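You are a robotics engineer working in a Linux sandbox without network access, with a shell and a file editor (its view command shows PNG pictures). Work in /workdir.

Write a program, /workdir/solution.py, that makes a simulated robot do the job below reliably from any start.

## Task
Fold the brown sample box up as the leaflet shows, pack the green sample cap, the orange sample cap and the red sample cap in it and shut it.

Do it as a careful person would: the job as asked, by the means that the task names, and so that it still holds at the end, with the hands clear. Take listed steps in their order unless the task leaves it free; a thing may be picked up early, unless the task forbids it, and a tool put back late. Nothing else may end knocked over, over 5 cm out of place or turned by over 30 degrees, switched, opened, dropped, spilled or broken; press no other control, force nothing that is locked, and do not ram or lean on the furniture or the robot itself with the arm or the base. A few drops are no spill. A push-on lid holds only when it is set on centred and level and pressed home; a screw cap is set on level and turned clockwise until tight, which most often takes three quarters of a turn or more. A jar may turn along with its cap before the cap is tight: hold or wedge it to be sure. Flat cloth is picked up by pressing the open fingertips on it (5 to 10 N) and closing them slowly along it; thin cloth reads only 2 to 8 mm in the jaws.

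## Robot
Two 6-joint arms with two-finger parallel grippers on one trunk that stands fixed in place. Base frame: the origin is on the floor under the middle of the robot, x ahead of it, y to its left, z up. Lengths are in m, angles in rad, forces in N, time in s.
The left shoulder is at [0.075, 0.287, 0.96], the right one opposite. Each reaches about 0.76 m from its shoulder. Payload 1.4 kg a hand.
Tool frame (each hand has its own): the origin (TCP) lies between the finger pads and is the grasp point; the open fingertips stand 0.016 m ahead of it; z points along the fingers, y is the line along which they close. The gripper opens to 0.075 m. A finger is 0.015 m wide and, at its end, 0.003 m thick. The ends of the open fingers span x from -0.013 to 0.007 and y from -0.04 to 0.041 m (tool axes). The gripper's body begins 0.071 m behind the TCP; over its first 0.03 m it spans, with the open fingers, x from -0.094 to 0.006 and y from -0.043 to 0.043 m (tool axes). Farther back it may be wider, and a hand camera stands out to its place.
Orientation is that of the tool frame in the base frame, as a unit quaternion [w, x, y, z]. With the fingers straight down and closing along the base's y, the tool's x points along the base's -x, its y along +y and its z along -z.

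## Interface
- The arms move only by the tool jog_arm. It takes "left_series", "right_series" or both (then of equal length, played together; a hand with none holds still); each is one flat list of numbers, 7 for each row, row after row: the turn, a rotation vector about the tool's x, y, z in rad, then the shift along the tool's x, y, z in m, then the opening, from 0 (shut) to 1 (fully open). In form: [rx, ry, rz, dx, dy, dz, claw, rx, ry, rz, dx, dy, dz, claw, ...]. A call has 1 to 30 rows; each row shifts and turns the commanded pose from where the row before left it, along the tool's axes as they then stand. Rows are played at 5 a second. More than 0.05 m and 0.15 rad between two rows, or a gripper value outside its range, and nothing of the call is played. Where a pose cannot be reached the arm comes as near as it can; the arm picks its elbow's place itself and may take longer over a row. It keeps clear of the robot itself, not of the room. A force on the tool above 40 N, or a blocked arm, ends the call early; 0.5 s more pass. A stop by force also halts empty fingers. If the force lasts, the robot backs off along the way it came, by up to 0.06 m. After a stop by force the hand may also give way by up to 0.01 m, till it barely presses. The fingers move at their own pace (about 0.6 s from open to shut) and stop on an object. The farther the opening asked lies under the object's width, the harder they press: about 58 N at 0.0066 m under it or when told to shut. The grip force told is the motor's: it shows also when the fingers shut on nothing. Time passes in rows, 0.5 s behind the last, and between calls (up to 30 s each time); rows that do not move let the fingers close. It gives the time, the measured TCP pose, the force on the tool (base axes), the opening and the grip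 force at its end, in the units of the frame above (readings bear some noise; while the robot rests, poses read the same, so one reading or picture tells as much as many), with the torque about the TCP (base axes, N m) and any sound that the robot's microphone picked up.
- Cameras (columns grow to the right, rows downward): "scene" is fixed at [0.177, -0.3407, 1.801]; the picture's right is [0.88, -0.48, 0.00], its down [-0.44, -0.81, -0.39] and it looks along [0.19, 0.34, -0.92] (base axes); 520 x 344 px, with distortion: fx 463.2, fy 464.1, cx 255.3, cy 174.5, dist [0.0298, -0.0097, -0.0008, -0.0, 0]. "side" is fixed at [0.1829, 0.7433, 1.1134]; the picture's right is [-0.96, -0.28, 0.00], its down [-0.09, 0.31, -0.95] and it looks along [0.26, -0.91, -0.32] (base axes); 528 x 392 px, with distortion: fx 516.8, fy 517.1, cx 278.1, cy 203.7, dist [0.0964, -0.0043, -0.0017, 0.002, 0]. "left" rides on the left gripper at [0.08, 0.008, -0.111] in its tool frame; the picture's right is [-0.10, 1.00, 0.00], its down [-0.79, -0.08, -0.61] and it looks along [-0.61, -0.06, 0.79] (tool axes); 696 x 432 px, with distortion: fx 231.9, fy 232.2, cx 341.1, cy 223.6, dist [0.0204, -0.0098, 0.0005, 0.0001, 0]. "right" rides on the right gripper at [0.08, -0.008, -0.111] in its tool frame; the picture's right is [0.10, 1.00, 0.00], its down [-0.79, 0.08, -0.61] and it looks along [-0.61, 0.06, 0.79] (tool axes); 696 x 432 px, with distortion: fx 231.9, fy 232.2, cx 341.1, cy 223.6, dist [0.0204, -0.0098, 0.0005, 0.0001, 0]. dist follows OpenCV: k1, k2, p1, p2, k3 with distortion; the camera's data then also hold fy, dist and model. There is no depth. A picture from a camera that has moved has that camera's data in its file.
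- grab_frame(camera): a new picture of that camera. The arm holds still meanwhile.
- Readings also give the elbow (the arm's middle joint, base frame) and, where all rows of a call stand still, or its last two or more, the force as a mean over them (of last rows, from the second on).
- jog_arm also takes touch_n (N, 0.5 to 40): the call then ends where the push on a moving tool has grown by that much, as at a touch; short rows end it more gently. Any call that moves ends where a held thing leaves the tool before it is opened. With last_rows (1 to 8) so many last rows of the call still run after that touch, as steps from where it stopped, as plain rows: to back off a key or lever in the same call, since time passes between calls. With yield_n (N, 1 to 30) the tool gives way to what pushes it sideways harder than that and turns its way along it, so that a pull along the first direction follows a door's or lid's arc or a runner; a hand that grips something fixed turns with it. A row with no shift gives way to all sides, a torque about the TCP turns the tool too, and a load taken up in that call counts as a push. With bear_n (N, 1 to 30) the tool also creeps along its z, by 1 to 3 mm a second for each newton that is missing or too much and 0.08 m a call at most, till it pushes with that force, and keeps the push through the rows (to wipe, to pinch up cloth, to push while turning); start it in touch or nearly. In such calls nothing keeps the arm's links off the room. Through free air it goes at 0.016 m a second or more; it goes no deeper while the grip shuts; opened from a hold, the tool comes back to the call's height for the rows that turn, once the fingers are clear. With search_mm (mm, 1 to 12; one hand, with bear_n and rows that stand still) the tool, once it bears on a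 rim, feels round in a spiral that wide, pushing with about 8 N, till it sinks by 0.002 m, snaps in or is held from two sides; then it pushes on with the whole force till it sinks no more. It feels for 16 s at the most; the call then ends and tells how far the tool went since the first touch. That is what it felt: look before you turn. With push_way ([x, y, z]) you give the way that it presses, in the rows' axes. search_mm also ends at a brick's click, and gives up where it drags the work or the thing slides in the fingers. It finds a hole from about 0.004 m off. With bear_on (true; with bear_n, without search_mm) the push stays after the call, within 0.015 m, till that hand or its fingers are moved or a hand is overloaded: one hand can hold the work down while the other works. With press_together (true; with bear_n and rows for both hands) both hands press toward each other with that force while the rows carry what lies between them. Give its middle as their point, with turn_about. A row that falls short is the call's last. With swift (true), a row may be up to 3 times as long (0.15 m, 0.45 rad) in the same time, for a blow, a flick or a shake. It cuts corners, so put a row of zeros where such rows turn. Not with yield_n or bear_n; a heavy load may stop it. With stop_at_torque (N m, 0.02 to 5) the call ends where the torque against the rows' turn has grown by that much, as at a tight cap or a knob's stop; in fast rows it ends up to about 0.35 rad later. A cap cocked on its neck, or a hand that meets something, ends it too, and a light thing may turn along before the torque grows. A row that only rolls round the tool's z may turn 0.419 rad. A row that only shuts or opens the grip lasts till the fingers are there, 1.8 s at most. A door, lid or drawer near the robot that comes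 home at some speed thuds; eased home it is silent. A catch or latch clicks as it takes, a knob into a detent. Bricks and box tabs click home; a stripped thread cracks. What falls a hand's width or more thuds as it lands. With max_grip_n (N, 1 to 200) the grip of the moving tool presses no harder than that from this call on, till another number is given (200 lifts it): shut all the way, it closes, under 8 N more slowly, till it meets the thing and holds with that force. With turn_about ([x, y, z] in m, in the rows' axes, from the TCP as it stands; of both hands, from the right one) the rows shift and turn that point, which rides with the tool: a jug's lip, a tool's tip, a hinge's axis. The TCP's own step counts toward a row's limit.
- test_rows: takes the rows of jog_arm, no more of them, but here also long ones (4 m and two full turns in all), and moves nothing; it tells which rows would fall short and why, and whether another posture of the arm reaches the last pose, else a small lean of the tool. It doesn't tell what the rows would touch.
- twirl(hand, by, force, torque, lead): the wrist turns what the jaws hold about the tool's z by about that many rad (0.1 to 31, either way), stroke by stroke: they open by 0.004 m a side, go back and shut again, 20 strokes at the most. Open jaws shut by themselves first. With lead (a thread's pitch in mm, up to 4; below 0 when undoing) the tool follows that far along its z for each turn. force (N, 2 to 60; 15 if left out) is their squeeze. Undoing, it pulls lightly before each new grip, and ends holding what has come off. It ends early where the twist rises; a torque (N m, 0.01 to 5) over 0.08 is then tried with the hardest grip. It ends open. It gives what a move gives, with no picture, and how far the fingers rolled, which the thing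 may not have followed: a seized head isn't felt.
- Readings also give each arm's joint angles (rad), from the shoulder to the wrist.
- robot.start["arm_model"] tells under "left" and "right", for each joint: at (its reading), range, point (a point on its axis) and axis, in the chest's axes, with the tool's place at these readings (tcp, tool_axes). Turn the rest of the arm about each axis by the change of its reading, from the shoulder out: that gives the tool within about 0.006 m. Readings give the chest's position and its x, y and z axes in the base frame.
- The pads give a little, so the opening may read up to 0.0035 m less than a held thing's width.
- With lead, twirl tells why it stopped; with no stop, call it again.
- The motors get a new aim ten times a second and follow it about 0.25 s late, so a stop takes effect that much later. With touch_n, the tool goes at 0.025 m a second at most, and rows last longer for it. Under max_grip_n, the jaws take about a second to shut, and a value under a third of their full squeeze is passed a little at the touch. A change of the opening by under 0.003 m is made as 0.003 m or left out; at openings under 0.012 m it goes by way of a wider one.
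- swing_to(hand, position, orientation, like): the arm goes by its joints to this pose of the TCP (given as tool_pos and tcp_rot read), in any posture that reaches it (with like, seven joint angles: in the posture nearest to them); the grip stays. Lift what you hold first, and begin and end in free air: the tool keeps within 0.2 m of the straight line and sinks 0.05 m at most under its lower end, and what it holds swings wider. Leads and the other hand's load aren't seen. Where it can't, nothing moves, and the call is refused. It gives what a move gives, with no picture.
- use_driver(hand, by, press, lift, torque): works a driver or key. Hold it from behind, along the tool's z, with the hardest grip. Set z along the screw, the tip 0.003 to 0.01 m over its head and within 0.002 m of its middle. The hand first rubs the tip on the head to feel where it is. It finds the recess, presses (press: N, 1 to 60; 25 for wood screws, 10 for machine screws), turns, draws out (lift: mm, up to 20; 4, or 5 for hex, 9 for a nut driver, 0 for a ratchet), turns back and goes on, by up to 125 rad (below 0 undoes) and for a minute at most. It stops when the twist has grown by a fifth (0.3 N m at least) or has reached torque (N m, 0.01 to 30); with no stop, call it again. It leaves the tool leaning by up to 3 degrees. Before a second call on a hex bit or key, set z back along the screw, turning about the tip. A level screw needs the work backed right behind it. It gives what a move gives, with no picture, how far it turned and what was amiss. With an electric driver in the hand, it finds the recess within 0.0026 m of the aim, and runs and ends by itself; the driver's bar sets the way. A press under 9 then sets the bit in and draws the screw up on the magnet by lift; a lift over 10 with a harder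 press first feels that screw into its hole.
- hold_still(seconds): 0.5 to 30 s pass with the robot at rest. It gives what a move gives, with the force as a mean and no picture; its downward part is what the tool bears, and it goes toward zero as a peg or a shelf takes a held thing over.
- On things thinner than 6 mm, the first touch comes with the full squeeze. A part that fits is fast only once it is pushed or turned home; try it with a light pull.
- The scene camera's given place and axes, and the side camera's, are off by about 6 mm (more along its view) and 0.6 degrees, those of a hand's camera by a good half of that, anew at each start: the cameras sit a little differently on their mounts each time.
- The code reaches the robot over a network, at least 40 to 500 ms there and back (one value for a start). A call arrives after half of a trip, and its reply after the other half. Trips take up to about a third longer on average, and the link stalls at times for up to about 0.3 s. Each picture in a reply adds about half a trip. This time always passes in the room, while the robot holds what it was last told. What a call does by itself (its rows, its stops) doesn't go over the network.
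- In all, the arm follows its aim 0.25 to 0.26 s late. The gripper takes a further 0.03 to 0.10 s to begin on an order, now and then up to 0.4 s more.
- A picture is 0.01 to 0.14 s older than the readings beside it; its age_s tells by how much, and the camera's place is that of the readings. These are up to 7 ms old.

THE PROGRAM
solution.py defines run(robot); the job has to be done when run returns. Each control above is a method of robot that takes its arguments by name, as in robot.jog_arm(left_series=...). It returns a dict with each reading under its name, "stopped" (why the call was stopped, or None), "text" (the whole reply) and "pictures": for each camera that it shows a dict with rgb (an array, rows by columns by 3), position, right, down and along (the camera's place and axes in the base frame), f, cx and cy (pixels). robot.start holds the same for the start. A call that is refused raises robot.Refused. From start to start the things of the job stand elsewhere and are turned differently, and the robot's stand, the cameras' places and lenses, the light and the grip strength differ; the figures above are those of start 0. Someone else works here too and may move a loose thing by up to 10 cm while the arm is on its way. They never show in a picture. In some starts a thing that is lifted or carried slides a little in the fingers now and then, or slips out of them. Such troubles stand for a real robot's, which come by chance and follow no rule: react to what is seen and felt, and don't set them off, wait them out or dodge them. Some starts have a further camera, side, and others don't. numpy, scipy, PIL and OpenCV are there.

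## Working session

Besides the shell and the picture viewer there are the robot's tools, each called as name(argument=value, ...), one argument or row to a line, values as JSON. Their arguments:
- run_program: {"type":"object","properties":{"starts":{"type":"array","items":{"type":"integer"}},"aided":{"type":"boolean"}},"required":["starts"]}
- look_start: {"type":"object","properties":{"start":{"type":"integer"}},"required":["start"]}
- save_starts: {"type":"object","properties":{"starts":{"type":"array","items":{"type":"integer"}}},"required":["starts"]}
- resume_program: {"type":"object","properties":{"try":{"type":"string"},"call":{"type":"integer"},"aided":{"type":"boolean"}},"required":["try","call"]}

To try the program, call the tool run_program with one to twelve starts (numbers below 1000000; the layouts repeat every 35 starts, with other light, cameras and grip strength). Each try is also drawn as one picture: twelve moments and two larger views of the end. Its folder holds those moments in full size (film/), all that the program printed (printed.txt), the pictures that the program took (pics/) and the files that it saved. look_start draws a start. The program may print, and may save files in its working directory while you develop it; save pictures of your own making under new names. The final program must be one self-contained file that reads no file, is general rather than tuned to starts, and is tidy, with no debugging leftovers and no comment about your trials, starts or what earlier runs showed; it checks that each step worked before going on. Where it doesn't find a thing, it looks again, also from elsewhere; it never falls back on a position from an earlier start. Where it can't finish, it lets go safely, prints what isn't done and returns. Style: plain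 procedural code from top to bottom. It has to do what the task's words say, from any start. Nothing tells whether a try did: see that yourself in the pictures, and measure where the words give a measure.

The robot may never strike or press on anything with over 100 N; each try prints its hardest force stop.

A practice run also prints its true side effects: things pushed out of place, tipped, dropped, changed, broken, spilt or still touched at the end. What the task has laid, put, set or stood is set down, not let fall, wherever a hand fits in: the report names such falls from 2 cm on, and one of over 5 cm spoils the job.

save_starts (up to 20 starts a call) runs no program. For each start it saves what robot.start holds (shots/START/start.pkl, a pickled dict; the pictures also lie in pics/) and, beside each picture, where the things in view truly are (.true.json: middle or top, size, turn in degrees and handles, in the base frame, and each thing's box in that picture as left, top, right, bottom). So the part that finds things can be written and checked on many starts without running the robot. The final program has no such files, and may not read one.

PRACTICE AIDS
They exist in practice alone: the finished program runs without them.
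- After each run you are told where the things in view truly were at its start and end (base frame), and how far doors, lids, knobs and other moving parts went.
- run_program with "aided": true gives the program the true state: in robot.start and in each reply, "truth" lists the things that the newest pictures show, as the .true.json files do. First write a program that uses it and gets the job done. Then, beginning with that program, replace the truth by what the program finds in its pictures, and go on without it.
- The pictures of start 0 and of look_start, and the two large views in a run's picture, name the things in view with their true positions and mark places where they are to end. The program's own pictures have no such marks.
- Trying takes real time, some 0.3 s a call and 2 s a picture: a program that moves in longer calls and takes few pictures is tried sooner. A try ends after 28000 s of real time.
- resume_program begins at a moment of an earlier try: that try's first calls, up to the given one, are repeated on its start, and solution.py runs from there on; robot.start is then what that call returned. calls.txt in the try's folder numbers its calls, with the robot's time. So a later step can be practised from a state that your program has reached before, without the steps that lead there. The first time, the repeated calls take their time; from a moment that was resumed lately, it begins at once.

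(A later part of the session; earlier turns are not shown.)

```bash
cd /workdir; cat src/dbg.py; cat t.py; cat b.sh sv.sh; cat exp/f4.py
```

```text
# ======================= development hooks (never in the final file)
import sys, pickle, time, traceback, copy, os
np.set_printoptions(precision=4, suppress=True, linewidth=250)
OUT=open('out.txt','w')
def P(*a): print(*a,file=OUT,flush=True)
NAMES={'left side':'left side','right side':'right side','left front ear':'left front ear','right front ear':'right front ear','left back ear':'left back ear','right back ear':'right back ear','front wall':'front','wall top':'top','inner wall':'inner','back wall':'back','lid':'lid','lid flap':'flap','left lid wing':'left wing','right lid wing':'right wing'}
SH={'left side':'LS','right side':'RS','left front ear':'LFE','right front ear':'RFE','left back ear':'LBE','right back ear':'RBE','front':'FW','top':'WT','inner':'IW','back':'BW','lid':'lid','flap':'LF','left wing':'LW','right wing':'RW'}
PIV={'front wall':(-66.7,0),'back wall':(66.6,0),'left side':(0,101.5),'right side':(0,-101.5)}
DB=SimpleNamespace(truth={},calls=0,n=0,t0=time.time(),off=np.zeros(3),last='',save=True,base='')
def truth_of(T):
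    A=[];Bb=[];d={}
    for t in T:
        n=t['name'][17:]
        if t['name']=='brown sample box': A.append((0,0));Bb.append(t['centre'][:2]); d['z']=t['centre'][2]*1e3-741; d['tilt']=t['tilt']
        if n in PIV: A.append(PIV[n]);Bb.append(t['pivot'][:2])
        if n in NAMES and 'now' in t: d[NAMES[n]]=t['now']
    if len(A)>1:
        A=np.array(A)/1e3;Bb=np.array(Bb); a=A-A.mean(0);b=Bb-Bb.mean(0)
        y=np.degrees(np.arctan2((a[:,0]*b[:,1]-a[:,1]*b[:,0]).sum(),(a*b).sum())); c=Bb.mean(0)-about(UP,y)[:2,:2]@A.mean(0); d.update(x=c[0],y=c[1],yaw=y)
    caps=[t['centre'] for t in T if t['name']=='sample cap']
    if caps: d['caps']=caps
    return d
class Spy:
    def __init__(s,r): s.r=r; s.start=r.start; s.Refused=r.Refused
    def __getattr__(s,k):
        f=getattr(s.r,k)
        def g(**kw):
            r=f(**kw); DB.calls+=1; DB.prev=dict(DB.truth); DB.truth.update(truth_of(r.get('truth',[])))
            extra=[l for l in r['text'].split('\n') if l.strip() and not l.startswith(('left_','right_','t:','chest','left joints','right joints','stops so far'))]
            if (extra or r['stopped']) and k!='grab_frame': P('  !!',r['t'],[e[:200] for e in extra])
            return r
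        return g
def angles(d,ref=None,tol=1.5): return ' '.join(f'{SH[n]}{d[n]:.0f}' for n in SH if n in d and abs(d[n]-(ref or {}).get(n,0))>tol)
def caller():
    f=sys._getframe(2)
    while f.f_code.co_name in ('play','move','go','travel','servo','settle','_play','<lambda>'): f=f.f_back
    return f'{f.f_code.co_name}:{f.f_lineno-f.f_code.co_firstlineno}'
def true_in_box():
    T=DB.truth
    if not NOW.box or 'x' not in T: return ''
    p=in_box(np.array([T['x']+DB.off[0],T['y']+DB.off[1],0])); return f" box[{p[0]:.0f} {p[1]:.0f} {wrap(T['yaw']+DB.off[2]-NOW.box['yaw']):.1f}]"+(f" z{T['z']:.0f} tilt{T['tilt']}" if T.get('tilt') or T.get('z',0)>1.5 else '')
_play=play
def play(targets,**kw):
    try: _play(targets,**kw)
    finally:
        s=f"{caller():16s} t{NOW.reply['t']:.0f}"; v=lambda a: '['+' '.join(f'{x:.0f}' for x in a)+']'
        for h in targets:
            p=where(h)[0]; F=np.array(NOW.reply.get(h+'_mean force',NOW.reply[h+'_force']))
            if NOW.box: s+=f" {h[0]}{v(in_box(p))} e{v(in_box(p)-in_box(ARM[h].aim['at']))} w{gap(h):.0f} F{v(about(UP,-NOW.box['yaw'])@F)}"
        P(s,angles(DB.truth,NOW.box)+true_in_box())
_take_view=take_view
def take_view(c):
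    v=_take_view(c); DB.n+=1; v.n=DB.n
    if DB.save:
        os.makedirs('views',exist_ok=True)
        pickle.dump(dict({k:x for k,x in vars(v).items() if k not in('colours','warmth','card','light')},truth=dict(DB.truth),box=copy.deepcopy(NOW.box),t=NOW.reply['t'],off=DB.off),open(f'views/{DB.n:03d}.pkl','wb'))
    return v
_sight_blank=sight_blank
def sight_blank(view,box):
    ok=_sight_blank(view,box); P('sight',view.camera,ok,np.round((view.seen[0]-view.pose[0])*1e3,1),np.round(np.degrees(rotvec(view.seen[1]@view.pose[1].T)),2),np.round(view.apexes.ravel(),1)); return ok
_fit_arms=fit_arms
def fit_arms(views,box):
    t=time.time(); r=_fit_arms(views,box); T=DB.truth
    if 'x' in T: DB.off=np.array([NOW.box['x']-T['x'],NOW.box['y']-T['y'],wrap(NOW.box['yaw']-T['yaw'])])
    P('fit_arms',len(views),round(r,2),'off',np.round(DB.off*[1e3,1e3,1],1),f'{time.time()-t:.1f}s')
    if len(views)>9:
        for h in HANDS: e=ARM[h].error; P('  ',h,np.round(np.degrees(e[:6]),1),np.round(e[6:9]*1e3,1),np.round(np.degrees(e[9:11]),1),np.round(e[11:14]*1e3,1),np.round(np.degrees(e[14:]),2))
        tr=rot(np.radians(NOW.box['yaw']-box['yaw'])*UP); E=[]
        for v in views:
            p=flat([NOW.box['x'],NOW.box['y']])+tr@(v.seen[0]-flat([box['x'],box['y']])); w=rotvec(tr@v.seen[1]@v.pose[1].T); tcp=true_pose(v.camera,v.q,ARM[v.camera].error)[0]
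            E.append(np.r_[(p-v.pose[0]+np.cross(w,tcp-p))*1e3,np.degrees(w)])
        P('   rms at tcp',np.round(np.sqrt(np.mean(np.square(E),0)),2),'max',np.round(np.abs(E).max(0),2))
    return r
def dump(tag):
    os.makedirs('states',exist_ok=True)
    pickle.dump(dict(now={k:v for k,v in vars(NOW).items() if k not in('robot','reply')},arm={h:vars(a) for h,a in ARM.items()},truth=DB.truth,off=DB.off,calls=DB.calls,n=DB.n),open(f'states/{DB.calls:04d}.pkl','wb'))
    P(f'## state {DB.calls} t{NOW.reply["t"]:.0f} real{time.time()-DB.t0:.0f} {tag}')
def diffs(box):
    T=DB.truth
    return ' '.join(f'{SH[n]}{box[n]:.0f}'+(f'({T[n]:.0f})' if n in T and abs(T[n]-box[n])>2.5 else '') for n in SH if abs(box[n])>2.5 or abs(T.get(n,0))>2.5)
_measure=measure
def measure(views,*a):
    t=time.time(); r=_measure(views,*a); P(f'  measure v{views[0].n} hits{r.hits} share{r.share:.2f} {time.time()-t:.1f}s',diffs(r.box)); return r
_survey=survey
def survey(*a,**k):
    r=_survey(*a,**k); b=NOW.box; P(f"SURVEY {b['x']:.3f} {b['y']:.3f} {b['yaw']%360:.1f}",diffs(b)+true_in_box()); dump('survey'); return r
_find_cap=find_cap
def find_cap(views,colour):
    r=_find_cap(views,colour); C=np.array(DB.truth.get('caps',[[0,0,0]]))[:,:2]+DB.off[:2]
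    P('  cap',colour,len(views),r,'' if r is None else np.round((r-C[np.argmin(np.linalg.norm(C-r,axis=1))])*1e3,1)); return r
_move_cap=move_cap
def move_cap(colour,*a):
    P('MOVE CAP',colour,NOW.caps[colour]); _move_cap(colour,*a); P('  put at',NOW.caps[colour]); dump('cap')
_print=print
def print(*a,**k):
    _print(*a,**k)
    if 'file' not in k: P('PRINT',*a)
def wrap_step(name,step):
    def f():
        dump('step '+name); step()
        if step is set_up: P('places',{k:np.round(v,3).tolist() for k,v in NOW.places.items()},'edges',np.round(table_edges(),3),'caps',NOW.caps)
    return name,f
ALL=STEPS; STEPS=tuple(wrap_step(*s) for s in STEPS); _run=run
def resume(robot,run_no):
    """loads the state saved at this call"""
    import glob
    folder=glob.glob(f'/workdir/runs/{run_no}*')[0]; S=pickle.load(open(folder+f'/states/{RESUME_CALL:04d}.pkl','rb'))
    NOW.robot,NOW.reply=Spy(robot),robot.start; vars(NOW).update(S['now'])
    for h in HANDS: vars(ARM[h]).update(S['arm'][h])
    DB.truth,DB.off,DB.calls,DB.n=S['truth'],S['off'],S['calls'],S['n']; DB.truth.update(truth_of(robot.start.get('truth',[])))
def guarded(f):
    try: f()
    except Exception: P(traceback.format_exc()); _print(traceback.format_exc()[-600:])
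    dump('end')
def run(robot):
    DB.truth=truth_of(robot.start.get('truth',[])); guarded(lambda:_run(Spy(robot)))
import glob,re
for f in sorted(glob.glob('runs/06[5-8]*/out.txt')):
    L=open(f).read().split('\n'); s=f[5:-8]
    for i,l in enumerate(L):
        if l.startswith('lower_lid:13'):
            g=lambda l,k:(re.search(r' '+k+r'(-?\d+)',l) or [0,'-'])[1]
            a,b,c,d=L[i],L[i+1],L[i+3],L[i+4]
            print(s,re.search(r'l\[.*?\] e\[.*?\] w\d+ F\[.*?\]',a)[0],re.search(r'box\[.*?\]',a)[0],'lid',g(a,'lid'),g(b,'lid'),g(c,'lid'),'BW',g(c,'BW'),'LF',g(c,'LF'),'->',re.search(r'r\[.*?\] e\[.*?\]',d)[0],'lid',g(d,'lid'),'LF',g(d,'LF'),re.search(r'box\[.*?\]',d)[0])
#!/bin/bash
cd /workdir; cat src/[a-z]_*.py src/dbg.py "$@" > solution.py; python3 -m pyflakes solution.py 2>/dev/null | head; python3 -c "compile(open('solution.py').read(),'s','exec')"
#!/bin/bash
# compact summary of a run's out.txt: only the changed angles per survey
python3 - "$@" <<'PY'
import sys,re,glob
for f in sys.argv[1:]:
    f=glob.glob(f'/workdir/runs/{f}/out.txt')[0]; print('==',f.split('/')[-2]); prev=set(); line=''; acts=[]; call=0
    for l in open(f):
        l=l.rstrip(); w=l.split()
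        if not w: continue
        if l.startswith('SURVEY'):
            body=l.split(' box[')[0].split()[4:]; cur=set(body); err=re.search(r'box\[(.*?)\]',l); e=[float(x) for x in err.group(1).split()] if err else [0]
            ch=[b for b in body if b not in prev and not any(re.match(r'([A-Za-z]+)(-?\d+)',b).group(1)==re.match(r'([A-Za-z]+)(-?\d+)',p).group(1) and abs(int(re.match(r'([A-Za-z]+)(-?\d+)',b).group(2))-int(re.match(r'([A-Za-z]+)(-?\d+)',p).group(2)))<3 and ('(' in b)==('(' in p) for p in prev)]
            a=acts[-1] if acts else '-'; acts=[]
            pose=f"{float(w[1])*1e3:.0f},{float(w[2])*1e3:.0f},{float(w[3]):.0f}"
            pend=f" | {a}:"+(' '.join(ch) if ch or a not in('drag','carry') else '')+(' '+pose if a in('drag','carry') else '')+(f' ERR{e}' if max(map(abs,e))>4.5 else ''); prev=cur; line+=pend
        elif l.startswith('## state'):
            if 'survey' in l: line+=f'@{w[2]}'
            elif 'cap' != w[-1]: print(line); line=f'{" ".join(w[2:4]+w[5:])}'
        elif l.startswith(('PRINT','Traceback')) or l.startswith('  !!') : line+=' <'+l.strip()[:130].replace('PRINT ','')+'>'
        elif l.startswith('MOVE CAP'): line+=' cap:'+w[2]
        elif ':' in w[0] and w[0].split(':')[0] in('drag_stroke','carry_stroke','pinch','fold','fold_ear','fold_on_lid','raise_front','roll_front','lift_lid','raise_lid','close_lid','carry_cap'): acts.append(w[0].split(':')[0].replace('_stroke',''))
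    print(line)
PY

RESUME_CALL=703
LIDQ=({"back": (30, 94), "lid": (-10, 100)}, ({}, dict(back=88, lid=94, flap=84), dict(back=55, lid=55, flap=57)))
def run(robot):
    resume(robot,'061_start12'); guarded(lambda:(close_lid(),survey(*LIDQ),wait(20),survey(*LIDQ)))
```

```bash
cd /workdir; python3 t.py; echo; grep -n "step shutting" runs/068_start101/out.txt; awk '/step shutting/{f=1} f' runs/068_start101/out.txt | head -60 | cut -c1-260
```

```text
065_start19 l[68 -1 32] e[-1 -1 1] w72 F[4 2 5] box[-0 1 0.3] lid 61 62 62 BW 91 LF - -> r[-53 3 65] e[-1 3 -3] lid 70 LF 108 box[-4 2 0.3]
065_start23 l[69 1 32] e[-1 1 0] w72 F[5 3 5] box[-2 -2 0.3] lid 62 62 63 BW 91 LF - -> r[-56 2 65] e[-3 2 -3] lid 72 LF 101 box[-6 -1 0.2]
065_start64 l[69 -0 30] e[-1 -0 -1] w72 F[5 3 5] box[-0 0 -0.2] lid 64 64 65 BW 91 LF 55 -> r[-54 -0 67] e[-2 -0 -1] lid 72 LF 100 box[-4 1 -0.2]
067_start36 l[69 0 30] e[-1 0 -2] w72 F[5 3 5] box[5 -1 -0.7] lid 64 64 65 BW 91 LF - -> r[-55 -0 66] e[-3 -0 -2] lid 73 LF 98 box[1 -1 -0.7]
067_start38 l[67 1 30] e[-3 1 -1] w72 F[5 3 4] box[-0 1 0.2] lid 63 65 66 BW 91 LF 57 -> r[-59 1 64] e[-6 1 -4] lid 75 LF 94 box[-5 2 -0.2]
067_start46 l[68 -1 30] e[-1 -1 -2] w72 F[5 3 5] box[5 1 -0.1] lid 64 65 66 BW 91 LF - -> r[-57 4 64] e[-5 4 -4] lid 75 LF 97 box[0 1 0.4]
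067_start47 l[69 -2 29] e[-0 -2 -2] w72 F[5 3 5] box[0 -1 -0.2] lid 65 66 74 BW 89 LF 95 -> r[-58 1 59] e[-7 1 -4] lid 77 LF 96 box[-5 -1 -0.5]
067_start51 l[69 -1 29] e[-0 -1 -2] w72 F[8 3 7] box[-0 -2 -0.3] lid 64 67 68 BW 91 LF 52 -> r[-61 -0 68] e[-8 -0 -0] lid 80 LF 73 box[-9 -1 -0.3]
067_start63 l[68 -0 33] e[-2 -0 1] w72 F[4 3 4] box[2 3 -0.1] lid 61 61 62 BW 91 LF 58 -> r[-54 2 64] e[-1 2 -4] lid 71 LF 108 box[-1 4 0.4]
067_start67 l[69 -5 34] e[-1 -5 2] w72 F[6 4 5] box[1 -0 0.0] lid 61 62 62 BW 91 LF - -> r[-54 2 65] e[-2 2 -3] lid 71 LF 104 box[-4 1 0.1]
067_start72 l[69 -1 29] e[-0 -1 -3] w72 F[4 3 5] box[1 1 0.1] lid 64 65 66 BW 91 LF - -> r[-55 3 68] e[-2 3 -0] lid 71 LF 106 box[-6 0 0.1]
067_start77 l[69 -2 31] e[-1 -2 -0] w72 F[5 3 5] box[1 2 0.4] lid 62 63 63 BW 91 LF - -> r[-55 2 67] e[-3 2 -1] lid 72 LF 104 box[-5 2 -0.4]
067_start78 l[70 -3 30] e[0 -3 -2] w72 F[6 3 6] box[-1 -3 -0.1] lid 63 67 67 BW 91 LF 54 -> r[-57 3 66] e[-4 3 -2] lid 78 LF 83 box[-4 -4 -0.1]
068_start100 l[69 1 29] e[-0 1 -2] w72 F[4 3 5] box[0 -1 0.2] lid 63 64 64 BW 91 LF - -> r[-57 4 64] e[-4 4 -4] lid 73 LF 100 box[-5 -1 0.1]
068_start101 l[69 -1 29] e[-1 -1 -3] w72 F[5 3 6] box[-2 -1 0.0] lid 65 68 69 BW 91 LF - -> r[-58 -1 69] e[-5 -1 1] lid 81 LF 70 box[-6 0 0.0]
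068_start101 l[70 -0 29] e[0 -0 -3] w72 F[7 3 6] box[-2 -0 -0.2] lid 63 77 78 BW 86 LF 47 -> r[-35 3 72] e[18 3 4] lid 80 LF 47 box[-16 4 0.7]
068_start101 l[56 2 41] e[-13 2 9] w72 F[6 2 9] box[-8 -1 -0.3] lid 129 129 129 BW 27 LF 60 -> r[-44 7 68] e[9 7 -0] lid 129 LF 60 box[-12 -2 -0.3]
068_start104 l[68 -1 32] e[-1 -1 1] w72 F[5 3 5] box[2 0 -0.4] lid 62 63 64 BW 91 LF - -> r[-56 4 66] e[-4 4 -2] lid 73 LF 101 box[-3 1 0.1]
068_start76 l[68 -1 33] e[-1 -1 2] w72 F[4 3 5] box[-1 0 -0.1] lid 60 61 62 BW 91 LF - -> r[-52 1 68] e[1 1 -0] lid 68 LF 111 box[-4 -1 -0.2]
068_start80 l[68 0 29] e[-2 0 -2] w72 F[4 3 5] box[-3 -2 -0.3] lid 64 65 65 BW 91 LF - -> r[-57 2 65] e[-4 2 -3] lid 76 LF 92 box[-6 -1 0.1]
068_start83 l[71 1 30] e[1 1 -2] w72 F[5 3 5] box[1 -1 0.0] lid 64 65 65 BW 91 LF - -> r[-57 -1 70] e[-4 -1 2] lid 72 LF 97 box[-6 -0 0.5]
068_start85 l[68 -3 35] e[-2 -3 4] w72 F[4 3 3] box[-2 1 0.6] lid 60 60 60 BW 91 LF 55 -> r[-56 0 67] e[-3 0 -1] lid 70 LF 103 box[-6 0 0.6]
068_start88 l[68 -3 29] e[-2 -3 -3] w72 F[5 4 5] box[-0 1 0.2] lid 64 66 67 BW 91 LF - -> r[-59 1 68] e[-6 1 -0] lid 76 LF 80 box[-5 1 0.2]
068_start90 l[67 -2 32] e[-2 -2 1] w72 F[4 3 5] box[-1 1 -0.1] lid 61 62 63 BW 91 LF - -> r[-53 1 65] e[0 1 -3] lid 70 LF 108 box[-3 1 -0.2]
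068_start91 l[67 -3 34] e[-2 -3 2] w72 F[5 3 4] box[-1 -0 0.0] lid 61 61 69 BW 90 LF 106 -> r[-53 5 62] e[-2 5 -1] lid 71 LF 111 box[-4 -0 0.4]
068_start94 l[69 -2 32] e[-1 -2 0] w72 F[5 3 5] box[1 -1 0.5] lid 63 64 65 BW 91 LF 57 -> r[-56 0 65] e[-3 0 -3] lid 74 LF 99 box[-4 -0 0.5]
068_start96 l[67 -2 30] e[-2 -2 -2] w72 F[5 3 4] box[2 2 0.1] lid 63 64 64 BW 91 LF - -> r[-57 3 65] e[-4 3 -3] lid 74 LF 99 box[-1 3 0.0]

691:## state 621 t1255 real2436 step shutting the lid
## state 621 t1255 real2436 step shutting the lid
come:3           t1258 r[-68 -2 115] e[-6 -2 -4] w0 F[-0 4 0] l[364 89 178] e[-3 -2 8] w0 F[-0 -2 0] RS90 LFE90 RFE90 RBE87 WT94 IW85 LF55 box[-1 -1 0.3]
hover:3          t1260 r[-65 1 52] e[-2 1 -4] w0 F[1 -0 2] RS90 LFE90 RFE90 RBE87 WT94 IW85 LF55 box[-1 -1 0.3]
hover:4          t1261 r[-62 1 57] e[0 1 1] w0 F[-0 -4 -2] RS90 LFE90 RFE90 RBE87 WT94 IW85 LF55 box[-1 -1 0.3]
press:3          t1264 r[-63 0 44] e[-1 0 -0] w0 F[-0 -1 16] RS90 LFE90 RFE90 RBE87 WT94 IW85 LF55 box[-1 -1 0.3]
hold_front_wall:2 t1265 r[-62 1 44] e[1 1 -0] w0 F[-1 1 17] RS90 LFE90 RFE90 RBE87 WT94 IW85 LF55 box[-1 -1 0.3]
come:3           t1268 l[244 4 130] e[4 4 -7] w0 F[-1 -0 2] RS90 LFE90 RFE90 RBE87 WT94 IW85 LF55 box[-1 -1 0.3]
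get_behind:3     t1271 l[186 5 54] e[1 5 -3] w0 F[1 -1 2] RS90 LFE90 RFE90 RBE87 WT94 IW85 LF55 box[-1 -1 0.3]
push_lid_upright:1 t1274 l[66 6 103] e[0 6 -5] w0 F[3 4 0] RS90 LFE90 RFE90 LBE89 RBE87 WT94 IW85 BW88 lid5 LF55 box[-1 -1 0.5]
lower_lid:7      t1276 l[70 2 102] e[4 2 -7] w72 F[1 -1 2] RS90 LFE90 RFE90 LBE89 WT94 IW85 BW87 lid6 LF55 box[-1 -1 0.5]
lower_lid:8      t1277 l[53 6 101] e[3 6 -5] w72 F[4 5 3] RS90 LFE90 RFE90 LBE90 RBE90 WT94 IW85 BW91 lid13 LF55 box[-1 -1 0.5] z2 tilt1
lower_lid:8      t1279 l[35 4 99] e[-0 4 -2] w71 F[5 5 3] RS90 LFE90 RFE90 LBE90 RBE90 WT94 IW85 BW91 lid30 LF55 box[-1 -1 0.5] z2 tilt2
lower_lid:8      t1280 l[24 4 90] e[1 4 -1] w71 F[5 5 3] RS90 LFE90 RFE90 LBE90 RBE90 WT94 IW85 BW91 lid43 LF55 box[-1 -1 0.0] z3 tilt2
lower_lid:8      t1281 l[11 1 82] e[-1 1 2] w72 F[6 6 2] RS90 LFE90 RFE90 LBE90 RBE90 WT94 IW85 BW91 lid56 LF55 box[-2 -1 0.0] z1 tilt1
lower_lid:13     t1284 l[69 -1 29] e[-1 -1 -3] w72 F[5 3 6] RS90 LFE90 RFE90 LBE90 RBE90 WT94 IW85 BW91 lid65 LF55 box[-2 -1 0.0]
tuck_flap:2      t1287 r[-110 -7 128] e[-0 -7 3] w0 F[0 0 -1] RS90 LFE90 RFE90 LBE90 RBE90 WT94 IW85 BW91 lid68 box[-2 -1 -0.0]
tuck_flap:3      t1289 r[-63 -0 109] e[0 -0 7] w38 F[1 -2 1] RS90 LFE90 RFE90 LBE90 RBE90 WT94 IW85 BW91 lid69 box[-2 -1 0.0]
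tuck_flap:4      t1290 r[-63 0 102] e[0 0 1] w38 F[-1 1 1] RS90 LFE90 RFE90 LBE90 RBE90 WT94 IW85 BW91 lid69 box[-2 -1 0.0]
tuck_flap:6      t1294 l[65 3 28] e[-2 3 -4] w72 F[8 2 1] r[-58 -1 69] e[-5 -1 1] w38 F[-6 0 4] RS90 LFE90 RFE90 LBE89 WT94 IW85 BW85 lid81 LF70 box[-6 0 0.0]
tuck_flap:10     t1295 l[65 3 28] e[-2 3 -4] w72 F[8 3 2] r[-57 -1 67] e[-6 -1 4] w38 F[-6 -1 8] RS90 LFE90 RFE90 LBE89 WT94 IW85 BW85 lid82 LF68 box[-6 0 0.0]
tuck_flap:10     t1296 l[65 2 28] e[-2 2 -4] w72 F[9 3 1] r[-57 -1 67] e[-6 -1 3] w38 F[-7 -1 10] RS90 LFE90 RFE90 LBE89 WT94 IW85 BW85 lid82 LF68 box[-6 0 0.0]
tuck_flap:11     t1298 r[-56 -0 65] e[-3 -0 19] w38 F[-12 1 19] RS90 LFE90 RFE90 LBE89 WT94 IW85 BW85 lid82 LF68 box[-6 -0 0.5]
tuck_flap:10     t1300 l[66 2 28] e[-1 2 -4] w72 F[8 2 2] r[-56 0 66] e[-7 0 4] w39 F[-10 5 4] RS90 LFE90 RFE90 LBE89 WT94 IW85 BW85 lid82 LF68 box[-5 -0 0.5]
tuck_flap:10     t1302 l[67 3 27] e[0 3 -4] w72 F[8 3 1] r[-55 -1 67] e[-6 -1 4] w39 F[-10 5 4] RS90 LFE90 RFE90 LBE89 WT94 IW85 BW85 lid82 LF68 box[-5 -1 0.9]
tuck_flap:11     t1304 r[-55 -2 65] e[-4 -2 19] w38 F[-12 2 20] RS90 LFE90 RFE90 LBE89 WT94 IW85 BW85 lid82 LF67 box[-4 -1 0.9]
tuck_flap:10     t1306 l[71 3 27] e[4 3 -4] w72 F[8 3 1] r[-51 -5 67] e[-5 -5 4] w39 F[-10 5 4] RS90 LFE90 RFE90 LBE89 WT94 IW85 BW85 lid82 LF67 box[-0 -3 2.7]
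tuck_flap:10     t1307 l[71 3 27] e[4 3 -4] w72 F[8 3 -1] r[-51 -5 67] e[-5 -5 5] w39 F[-9 5 4] RS90 LFE90 RFE90 LBE89 WT94 IW85 BW85 lid82 LF67 box[-0 -3 2.7]
tuck_flap:11     t1309 r[-51 -6 64] e[-3 -6 18] w38 F[-10 2 19] RS90 LFE90 RFE90 LBE89 WT94 IW85 BW85 lid82 LF67 box[-0 -3 3.1]
tuck_flap:10     t1311 l[71 3 27] e[4 3 -4] w72 F[8 2 -0] r[-52 -5 67] e[-8 -5 4] w38 F[-10 4 6] RS90 LFE90 RFE90 LBE89 WT94 IW85 BW85 lid82 LF67 box[-0 -3 3.1]
tuck_flap:10     t1312 l[71 3 27] e[4 3 -4] w73 F[8 2 -2] r[-52 -5 67] e[-8 -5 4] w39 F[-10 5 5] RS90 LFE90 RFE90 LBE89 WT94 IW85 BW85 lid82 LF67 box[-0 -3 3.1]
tuck_flap:11     t1315 r[-51 -6 64] e[-5 -6 18] w38 F[-11 1 20] RS90 LFE90 RFE90 LBE89 WT94 IW85 BW85 lid82 LF66 box[-0 -3 3.1]
tuck_flap:10     t1317 l[71 3 27] e[4 3 -4] w73 F[8 2 -1] r[-50 -5 66] e[-9 -5 3] w39 F[-10 5 6] RS90 LFE90 RFE90 LBE89 WT94 IW85 BW85 lid82 LF66 box[-0 -3 3.1]
tuck_flap:10     t1318 l[71 3 27] e[4 3 -4] w73 F[8 2 -2] r[-50 -5 67] e[-8 -5 4] w39 F[-10 5 5] RS90 LFE90 RFE90 LBE89 WT94 IW85 BW85 lid82 LF66 box[-0 -3 3.1]
tuck_flap:11     t1320 r[-54 -6 52] e[-11 -6 5] w38 F[-9 -1 14] RS90 LFE90 RFE90 LBE89 WT94 IW85 BW86 lid89 LF35 box[1 -3 3.1]
PRINT shut the lid: the flap doesn't get past the front wall
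back_off:11      t1322 l[81 3 25] e[10 0 -3] w75 F[1 -2 2] RS90 LFE90 RFE90 LBE89 WT94 IW85 BW86 lid89 LF35 box[10 -4 4.3]
leave:2          t1323 l[100 2 64] e[7 -1 3] w75 F[-2 -2 -2] RS90 LFE90 RFE90 LBE89 WT94 IW85 BW86 lid89 LF36 box[35 -2 3.3] z10 tilt8
rise:6           t1324 l[92 -5 138] e[-1 -8 8] w75 F[-1 0 -2] RS90 LFE90 RFE90 LBE89 WT94 IW85 BW86 lid87 LF44 LW88 box[38 0 3.3]
back_off:11      t1326 r[-19 -3 55] e[6 1 5] w58 F[-0 2 2] RS90 LFE90 RFE90 LBE89 WT94 IW85 BW86 lid86 LF45 LW88 box[38 0 3.3]
leave:2          t1327 r[-43 2 80] e[4 -2 -2] w58 F[1 -4 -1] RS90 LFE90 RFE90 LBE89 WT94 IW85 BW86 lid67 LF51 LW88 box[22 1 3.3]
rise:6           t1328 r[-43 -4 130] e[4 -8 -0] w58 F[0 1 -2] RS90 LFE90 RFE90 LBE89 WT94 IW85 BW56 lid55 LF51 LW88 box[9 1 4.0]
rise:6           t1329 l[93 -2 165] e[0 -5 8] w75 F[-0 0 -1] RS90 LFE90 RFE90 LBE89 WT94 IW85 BW56 lid52 LF51 LW88 box[9 1 4.0]
rise:6           t1330 r[-44 -0 154] e[3 -4 -3] w58 F[0 1 -2] RS90 LFE90 RFE90 LBE89 WT94 IW85 BW52 lid52 LF51 LW88 box[9 1 3.9]
survey:13        t1333 l[184 29 194] e[-1 1 7] w0 F[-2 -4 1] r[-114 72 185] e[-3 1 -2] w0 F[-0 -4 1] RS90 LFE90 RFE90 WT94 IW85 BW52 lid52 LF51 LW88 box[9 1 3.9]
  measure v104 hits450 share0.90 1.3s LS90 RS92 LFE86(90) RFE85(90) LBE87 RBE88 FW89 WT89(94) IW91(85) BW53 lid51 LF56(51) LW91 RW90
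SURVEY 0.408 -0.040 102.2 LS90 RS92 LFE86(90) RFE85(90) LBE87 RBE88 FW89 WT89(94) IW91(85) BW53 lid51 LF56(51) LW91 RW90 box[-2 -0 -0.2]
## state 665 t1333 real2684 survey
come:3           t1337 r[-65 -1 120] e[-3 -1 1] w0 F[1 6 0] l[360 62 178] e[-2 -1 8] w0 F[-1 -3 1] RS90 LFE90 RFE90 WT94 IW85 LF51 LW88 box[-2 -0 -0.2]
hover:3          t1339 r[-62 -3 58] e[0 -3 2] w0 F[1 -1 2] RS90 LFE90 RFE90 WT94 IW85 LF51 LW88 box[-2 -0 -0.2]
hover:4          t1340 r[-62 1 54] e[0 1 -2] w0 F[0 -2 1] RS90 LFE90 RFE90 WT94 IW85 LF51 LW88 box[-2 -0 -0.2]
press:3          t1343 r[-63 -0 43] e[-1 -0 -1] w0 F[1 0 17] RS90 LFE90 RFE90 WT94 IW85 LF51 LW88 box[-2 -0 -0.2]
hold_front_wall:2 t1344 r[-61 -0 43] e[2 -0 -1] w0 F[-2 -1 17] RS90 LFE90 RFE90 WT94 IW85 LF51 LW88 box[-2 -0 -0.2]
come:3           t1347 l[148 6 94] e[3 6 -6] w72 F[2 -0 2] RS90 LFE90 RFE90 WT94 IW85 LF51 LW88 box[-2 -0 -0.2]
get_behind:3     t1350 l[92 8 17] e[2 8 -4] w72 F[2 2 3] RS90 LFE90 RFE90 WT94 IW85 BW66 lid57 LF51 LW88 box[-2 -0 -0.2]
lower_lid:11     t1351 l[84 -0 32] e[-0 -0 6] w72 F[0 1 -2] RS90 LFE90 RFE90 WT94 IW85 BW65 lid57 LF51 LW88 box[-2 -0 -0.2]
lower_lid:11     t1352 l[81 0 30] e[1 0 2] w72 F[2 1 -2] RS90 LFE90 RFE90 WT94 IW85 BW68 lid56 LF51 LW88 box[-2 -0 -0.2]
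lower_lid:11     t1354 l[76 0 30] e[1 0 -1] w72 F[1 1 -3] RS90 LFE90 RFE90 WT94 IW85 BW76 lid55 LF51 LW88 box[-2 -0 -0.2]
lower_lid:11     t1355 l[71 -0 31] e[1 -0 -1] w72 F[2 1 -3] RS90 LFE90 RFE90 LBE89 WT94 IW85 BW84 lid55 LF51 LW88 box[-2 -0 -0.2]
lower_lid:11     t1356 l[69 -1 31] e[-0 -1 -0] w72 F[4 3 -1] RS90 LFE90 RFE90 LBE90 WT94 IW85 BW89 lid57 LF51 LW88 box[-2 -0 -0.2]
lower_lid:13     t1358 l[70 -0 29] e[0 -0 -3] w72 F[7 3 6] RS90 LFE90 RFE90 LBE90 RBE90 WT94 IW85 BW91 lid63 LF49 LW88 box[-2 -0 -0.2]
```

```bash
cd /workdir; awk '/step shutting/{f=1} f' runs/068_start80/out.txt | head -60 | cut -c1-260; awk '/step shutting/{f=1} f' runs/068_start91/out.txt | head -60 | cut -c1-260
```

```text
## state 655 t1387 real2724 step shutting the lid
come:3           t1390 r[-69 5 113] e[-6 5 -6] w0 F[1 -1 2] l[310 56 178] e[-2 -3 8] w0 F[-0 -5 1] RS89 LFE90 RFE90 RBE86 IW89 RW90 box[-3 -2 0.1]
hover:3          t1393 r[-63 -0 54] e[-1 -0 -2] w0 F[0 -0 2] RS89 LFE90 RFE90 RBE86 IW89 RW90 box[-3 -2 0.1]
hover:4          t1394 r[-63 2 54] e[-1 2 -2] w0 F[-0 4 1] RS89 LFE90 RFE90 RBE86 IW89 RW90 box[-3 -2 0.1]
press:3          t1397 r[-63 3 44] e[-1 3 -0] w0 F[1 0 17] RS89 LFE90 RFE90 RBE86 IW89 RW90 box[-3 -2 -0.1]
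hold_front_wall:2 t1398 r[-62 3 44] e[1 3 0] w0 F[-2 -0 16] RS89 LFE90 RFE90 RBE86 IW89 RW90 box[-3 -2 -0.1]
come:3           t1401 l[242 1 138] e[5 1 -5] w0 F[-1 1 1] RS89 LFE90 RFE90 RBE86 FW91 IW89 RW90 box[-3 -2 -0.1]
get_behind:3     t1404 l[183 -1 66] e[1 -1 2] w0 F[1 -1 1] RS89 LFE90 RFE90 RBE86 FW91 IW89 RW90 box[-3 -2 -0.2]
push_lid_upright:1 t1407 l[66 4 105] e[0 4 -4] w0 F[3 4 1] RS89 LFE90 RFE90 FW91 IW89 BW88 lid4 RW90 box[-3 -2 -0.3]
lower_lid:7      t1409 l[68 -1 106] e[2 -1 -2] w72 F[1 -0 2] RS89 LFE90 RFE90 LBE89 FW91 IW89 BW88 lid5 RW90 box[-3 -1 0.1]
lower_lid:8      t1410 l[52 3 103] e[2 3 -3] w72 F[5 3 2] RS89 LFE90 RFE90 LBE90 RBE90 FW91 IW89 BW91 lid14 RW90 box[-3 -1 0.1]
lower_lid:8      t1412 l[37 2 100] e[1 2 -1] w72 F[4 3 3] RS89 LFE90 RFE90 LBE90 RBE90 FW91 IW89 BW91 lid28 RW90 box[-3 -1 0.1]
lower_lid:8      t1413 l[24 3 91] e[1 3 -1] w72 F[5 3 2] RS89 LFE90 RFE90 LBE90 RBE90 FW91 IW89 BW91 lid42 RW90 box[-3 -2 -0.3]
lower_lid:8      t1415 l[11 1 83] e[-1 1 3] w72 F[5 4 3] RS89 LFE90 RFE90 LBE90 RBE90 IW89 BW91 lid54 RW90 box[-3 -2 -0.3]
lower_lid:13     t1417 l[68 0 29] e[-2 0 -2] w72 F[4 3 5] RS89 LFE90 RFE90 LBE90 RBE90 FW90 IW89 BW91 lid64 RW90 box[-3 -2 -0.3]
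tuck_flap:2      t1420 r[-109 -6 127] e[1 -6 2] w0 F[1 0 -2] RS89 LFE90 RFE90 LBE90 RBE90 IW89 BW91 lid65 RW90 box[-3 -2 -0.1]
tuck_flap:3      t1423 r[-65 0 103] e[-2 0 2] w38 F[2 -3 0] RS89 LFE90 RFE90 LBE90 RBE90 IW89 BW91 lid65 RW90 box[-3 -2 -0.1]
tuck_flap:4      t1424 r[-62 -1 103] e[1 -1 2] w38 F[0 -2 1] RS89 LFE90 RFE90 LBE90 RBE90 IW89 BW91 lid65 RW90 box[-3 -2 -0.1]
tuck_flap:6      t1427 l[65 3 29] e[-1 3 -2] w72 F[8 4 2] r[-57 2 65] e[-4 2 -3] w38 F[-5 -0 4] RS89 LFE90 RFE90 LBE89 IW89 BW88 lid76 LF92 RW90 box[-6 -1 0.1]
tuck_flap:10     t1429 l[66 3 29] e[-1 3 -3] w72 F[9 4 2] r[-57 2 58] e[-6 2 -5] w38 F[-5 -1 4] RS89 LFE90 RFE90 LBE89 IW89 BW87 lid80 LF93 RW90 box[-6 -1 0.1]
tuck_flap:10     t1430 l[66 3 29] e[-0 3 -3] w72 F[8 4 1] r[-55 2 58] e[-4 2 -5] w38 F[-6 0 3] RS89 LFE90 RFE90 LBE89 IW89 BW85 lid81 LF94 RW90 box[-6 -1 0.1]
tuck_flap:11     t1432 r[-56 3 43] e[-4 3 -3] w38 F[-5 -0 3] RS89 LFE90 RFE90 LBE89 IW89 BW86 lid88 LF96 RW89 box[-6 -1 0.1]
close_lid:6      t1436 l[61 -3 35] e[-7 -3 3] w72 F[1 -0 2] r[-63 2 42] e[0 2 -2] w38 F[1 -1 11] RS89 LFE90 RFE90 LBE89 IW89 BW87 lid96 LF83 RW89 box[-12 -4 -2.5]
draw_back:2      t1446 l[126 -11 57] e[-2 -11 6] w72 F[-1 -4 -2] RS90 LFE90 RFE90 LBE89 IW89 BW87 lid96 LF83 RW89 box[-12 -4 -2.7]
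lift_off:1       t1448 r[-60 -7 119] e[3 -7 -0] w38 F[-1 1 -2] RS90 LFE90 RFE90 LBE89 IW89 BW87 lid96 LF83 RW89 box[-12 -4 -2.5]
rise:6           t1449 l[128 -8 169] e[-1 -8 6] w72 F[-0 1 -2] RS90 LFE90 RFE90 LBE89 IW89 BW87 lid96 LF83 RW89 box[-12 -4 -2.7]
rise:6           t1450 r[-61 -5 162] e[2 -5 -2] w38 F[0 -0 -2] RS90 LFE90 RFE90 LBE89 IW89 BW87 lid96 LF83 RW89 box[-12 -4 -2.7]
survey:13        t1454 l[184 31 197] e[-1 3 4] w0 F[1 0 -3] r[-109 72 193] e[2 1 -0] w0 F[2 -3 1] RS90 LFE90 RFE90 LBE89 IW89 BW87 lid96 LF83 RW89 box[-12 -4 -2.6]
  measure v110 hits501 share0.97 1.3s LS90 RS93(90) LFE85(90) RFE86(90) LBE87 RBE88 FW89 WT89 IW91 BW88 lid91(96) LF84 LW90 RW91
SURVEY 0.376 -0.010 95.1 LS90 RS93(90) LFE85(90) RFE86(90) LBE87 RBE88 FW89 WT89 IW91 BW88 lid91(96) LF84 LW90 RW91 box[-2 -2 0.5]
## state 685 t1454 real2951 survey
rest:3           t1458 l[318 76 178] e[-1 -2 8] w0 F[-0 -4 1] r[-315 137 169] e[3 1 -1] w0 F[0 -4 1] RS90 LFE90 RFE90 LBE89 IW89 lid96 RW89 box[-2 -2 0.5]
PRINT The box is folded, packed and shut.
## state 686 t1458 real2959 end
## state 690 t1612 real3054 step shutting the lid
come:3           t1617 r[-65 2 118] e[-2 2 -1] w0 F[1 4 -1] l[417 32 169] e[0 -5 -1] w0 F[-1 -2 0] RS89 LFE90 RFE90 RBE86 lid-0 RW90 box[-1 -0 0.1]
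hover:3          t1619 r[-63 2 54] e[-0 2 -2] w0 F[1 0 2] RS89 LFE90 RFE90 RBE86 lid-0 RW90 box[-1 -0 0.1]
hover:4          t1621 r[-63 0 56] e[-1 0 -0] w0 F[1 4 1] RS89 LFE90 RFE90 RBE86 lid-0 RW90 box[-1 -0 0.1]
press:3          t1624 r[-64 2 43] e[-2 2 -1] w0 F[1 -2 16] RS89 LFE90 RFE90 RBE86 lid-0 RW90 box[-1 -0 0.1]
hold_front_wall:2 t1625 r[-62 2 43] e[1 2 -1] w0 F[-1 -2 16] RS89 LFE90 RFE90 RBE86 lid-0 RW90 box[-1 -0 0.1]
come:3           t1629 l[244 -0 131] e[3 -0 -5] w0 F[1 0 2] RS89 LFE90 RFE90 RBE86 lid-0 RW90 box[-1 -0 0.1]
get_behind:3     t1632 l[186 -3 58] e[-0 -3 2] w0 F[2 0 2] RS89 LFE90 RFE90 RBE86 lid-0 RW90 box[-1 -0 0.1]
push_lid_upright:1 t1636 l[64 -2 113] e[-1 -2 4] w0 F[4 3 0] RS89 LFE90 RFE90 BW89 lid5 RW90 box[-1 -0 0.0]
lower_lid:7      t1638 l[67 -5 112] e[1 -5 3] w72 F[0 0 2] RS89 LFE90 RFE90 LBE89 BW88 lid5 RW90 box[-1 -0 0.0]
lower_lid:8      t1639 l[50 -2 112] e[-0 -2 6] w72 F[5 3 2] RS89 LFE90 RFE90 LBE90 RBE90 BW91 lid14 RW90 box[-1 -0 0.0]
lower_lid:8      t1641 l[35 -2 103] e[-0 -2 3] w72 F[6 3 3] RS89 LFE90 RFE90 LBE90 RBE90 BW91 lid28 RW90 box[-1 -0 0.0]
lower_lid:8      t1642 l[21 -1 94] e[-2 -1 3] w72 F[6 2 1] RS89 LFE90 RFE90 LBE90 RBE90 BW91 lid42 RW90 box[-1 -0 0.0]
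lower_lid:8      t1644 l[10 -1 83] e[-2 -1 3] w72 F[6 3 3] RS89 LFE90 RFE90 LBE90 RBE90 BW91 lid55 RW90 box[-1 -0 0.0]
lower_lid:13     t1647 l[67 -3 34] e[-2 -3 2] w72 F[5 3 4] RS89 LFE90 RFE90 LBE90 RBE90 BW91 lid61 RW90 box[-1 -0 0.0]
tuck_flap:2      t1650 r[-109 -11 133] e[1 -11 8] w0 F[-1 1 -2] RS89 LFE90 RFE90 LBE90 RBE90 BW91 lid61 RW90 box[-1 -0 0.1]
tuck_flap:3      t1653 r[-64 0 101] e[-1 0 -0] w38 F[1 0 2] RS89 LFE90 RFE90 LBE90 RBE90 BW91 lid61 RW90 box[-1 -0 -0.2]
tuck_flap:6      t1656 l[65 -3 34] e[-2 -3 3] w73 F[10 4 -0] r[-54 4 67] e[-2 4 -1] w38 F[-5 1 4] RS89 LFE90 RFE90 LBE90 BW90 lid69 LF106 RW90 box[-4 -0 0.4]
tuck_flap:10     t1658 l[64 -3 34] e[-2 -3 3] w73 F[10 4 0] r[-53 5 62] e[-2 5 -1] w38 F[-5 0 4] RS89 LFE90 RFE90 LBE90 BW90 lid71 LF111 RW90 box[-4 -0 0.4]
tuck_flap:10     t1660 l[64 -2 35] e[-3 -2 3] w73 F[9 1 1] r[-53 4 62] e[-2 4 -1] w38 F[-5 1 4] RS89 LFE90 RFE90 LBE90 BW90 lid72 LF112 RW90 box[-4 -0 0.4]
tuck_flap:11     t1662 r[-53 5 43] e[-1 5 -3] w38 F[-4 0 3] RS89 LFE90 RFE90 LBE90 BW90 lid81 LF115 RW90 box[-4 -0 0.4]
close_lid:6      t1665 l[64 -5 32] e[-4 -5 1] w72 F[-1 -2 -2] r[-63 8 40] e[0 8 -5] w38 F[-0 -0 10] RS89 LFE90 RFE90 LBE89 RBE91 BW88 lid95 LF85 RW90 box[-7 2 -0.9]
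draw_back:2      t1676 l[127 -5 47] e[-1 -5 -4] w72 F[-2 -2 -2] RS89 LFE90 RFE90 LBE89 RBE90 BW88 lid95 LF84 RW90 box[-7 2 -0.8]
lift_off:1       t1678 r[-61 -11 122] e[2 -11 3] w38 F[-1 -1 -2] RS90 LFE90 RFE90 LBE89 BW87 lid96 LF84 RW90 box[-8 2 -0.7]
rise:6           t1680 l[126 -7 156] e[-2 -7 0] w72 F[-1 1 -3] RS90 LFE90 RFE90 LBE89 BW87 lid96 LF84 RW90 box[-8 2 -0.7]
rise:6           t1681 r[-62 -9 159] e[1 -9 3] w38 F[1 -0 -1] RS90 LFE90 RFE90 LBE89 BW87 lid96 LF84 RW90 box[-8 2 -0.7]
survey:13        t1685 l[202 25 184] e[-2 -1 -2] w0 F[1 -0 -2] r[-89 70 188] e[5 3 2] w0 F[1 -3 1] RS90 LFE90 RFE90 LBE89 BW87 lid96 LF84 RW90 box[-8 2 -0.9]
  measure v112 hits496 share0.97 1.6s LS89 RS93(90) LFE85(90) RFE86(90) LBE87 RBE88 FW91 WT89 IW91 BW88 lid91(96) LF84 LW89 RW92
SURVEY 0.362 -0.115 96.7 LS89 RS93(90) LFE85(90) RFE86(90) LBE87 RBE88 FW91 WT89 IW91 BW88 lid91(96) LF84 LW89 RW92 box[-0 0 0.2]
## state 719 t1685 real3195 survey
rest:3           t1690 l[424 41 173] e[1 -2 3] w0 F[-1 -3 0] r[-210 120 173] e[2 2 3] w0 F[0 -3 1] RS90 LFE90 RFE90 LBE89 lid96 RW90 box[-0 0 0.2]
PRINT The box is folded, packed and shut.
## state 720 t1690 real3202 end
```

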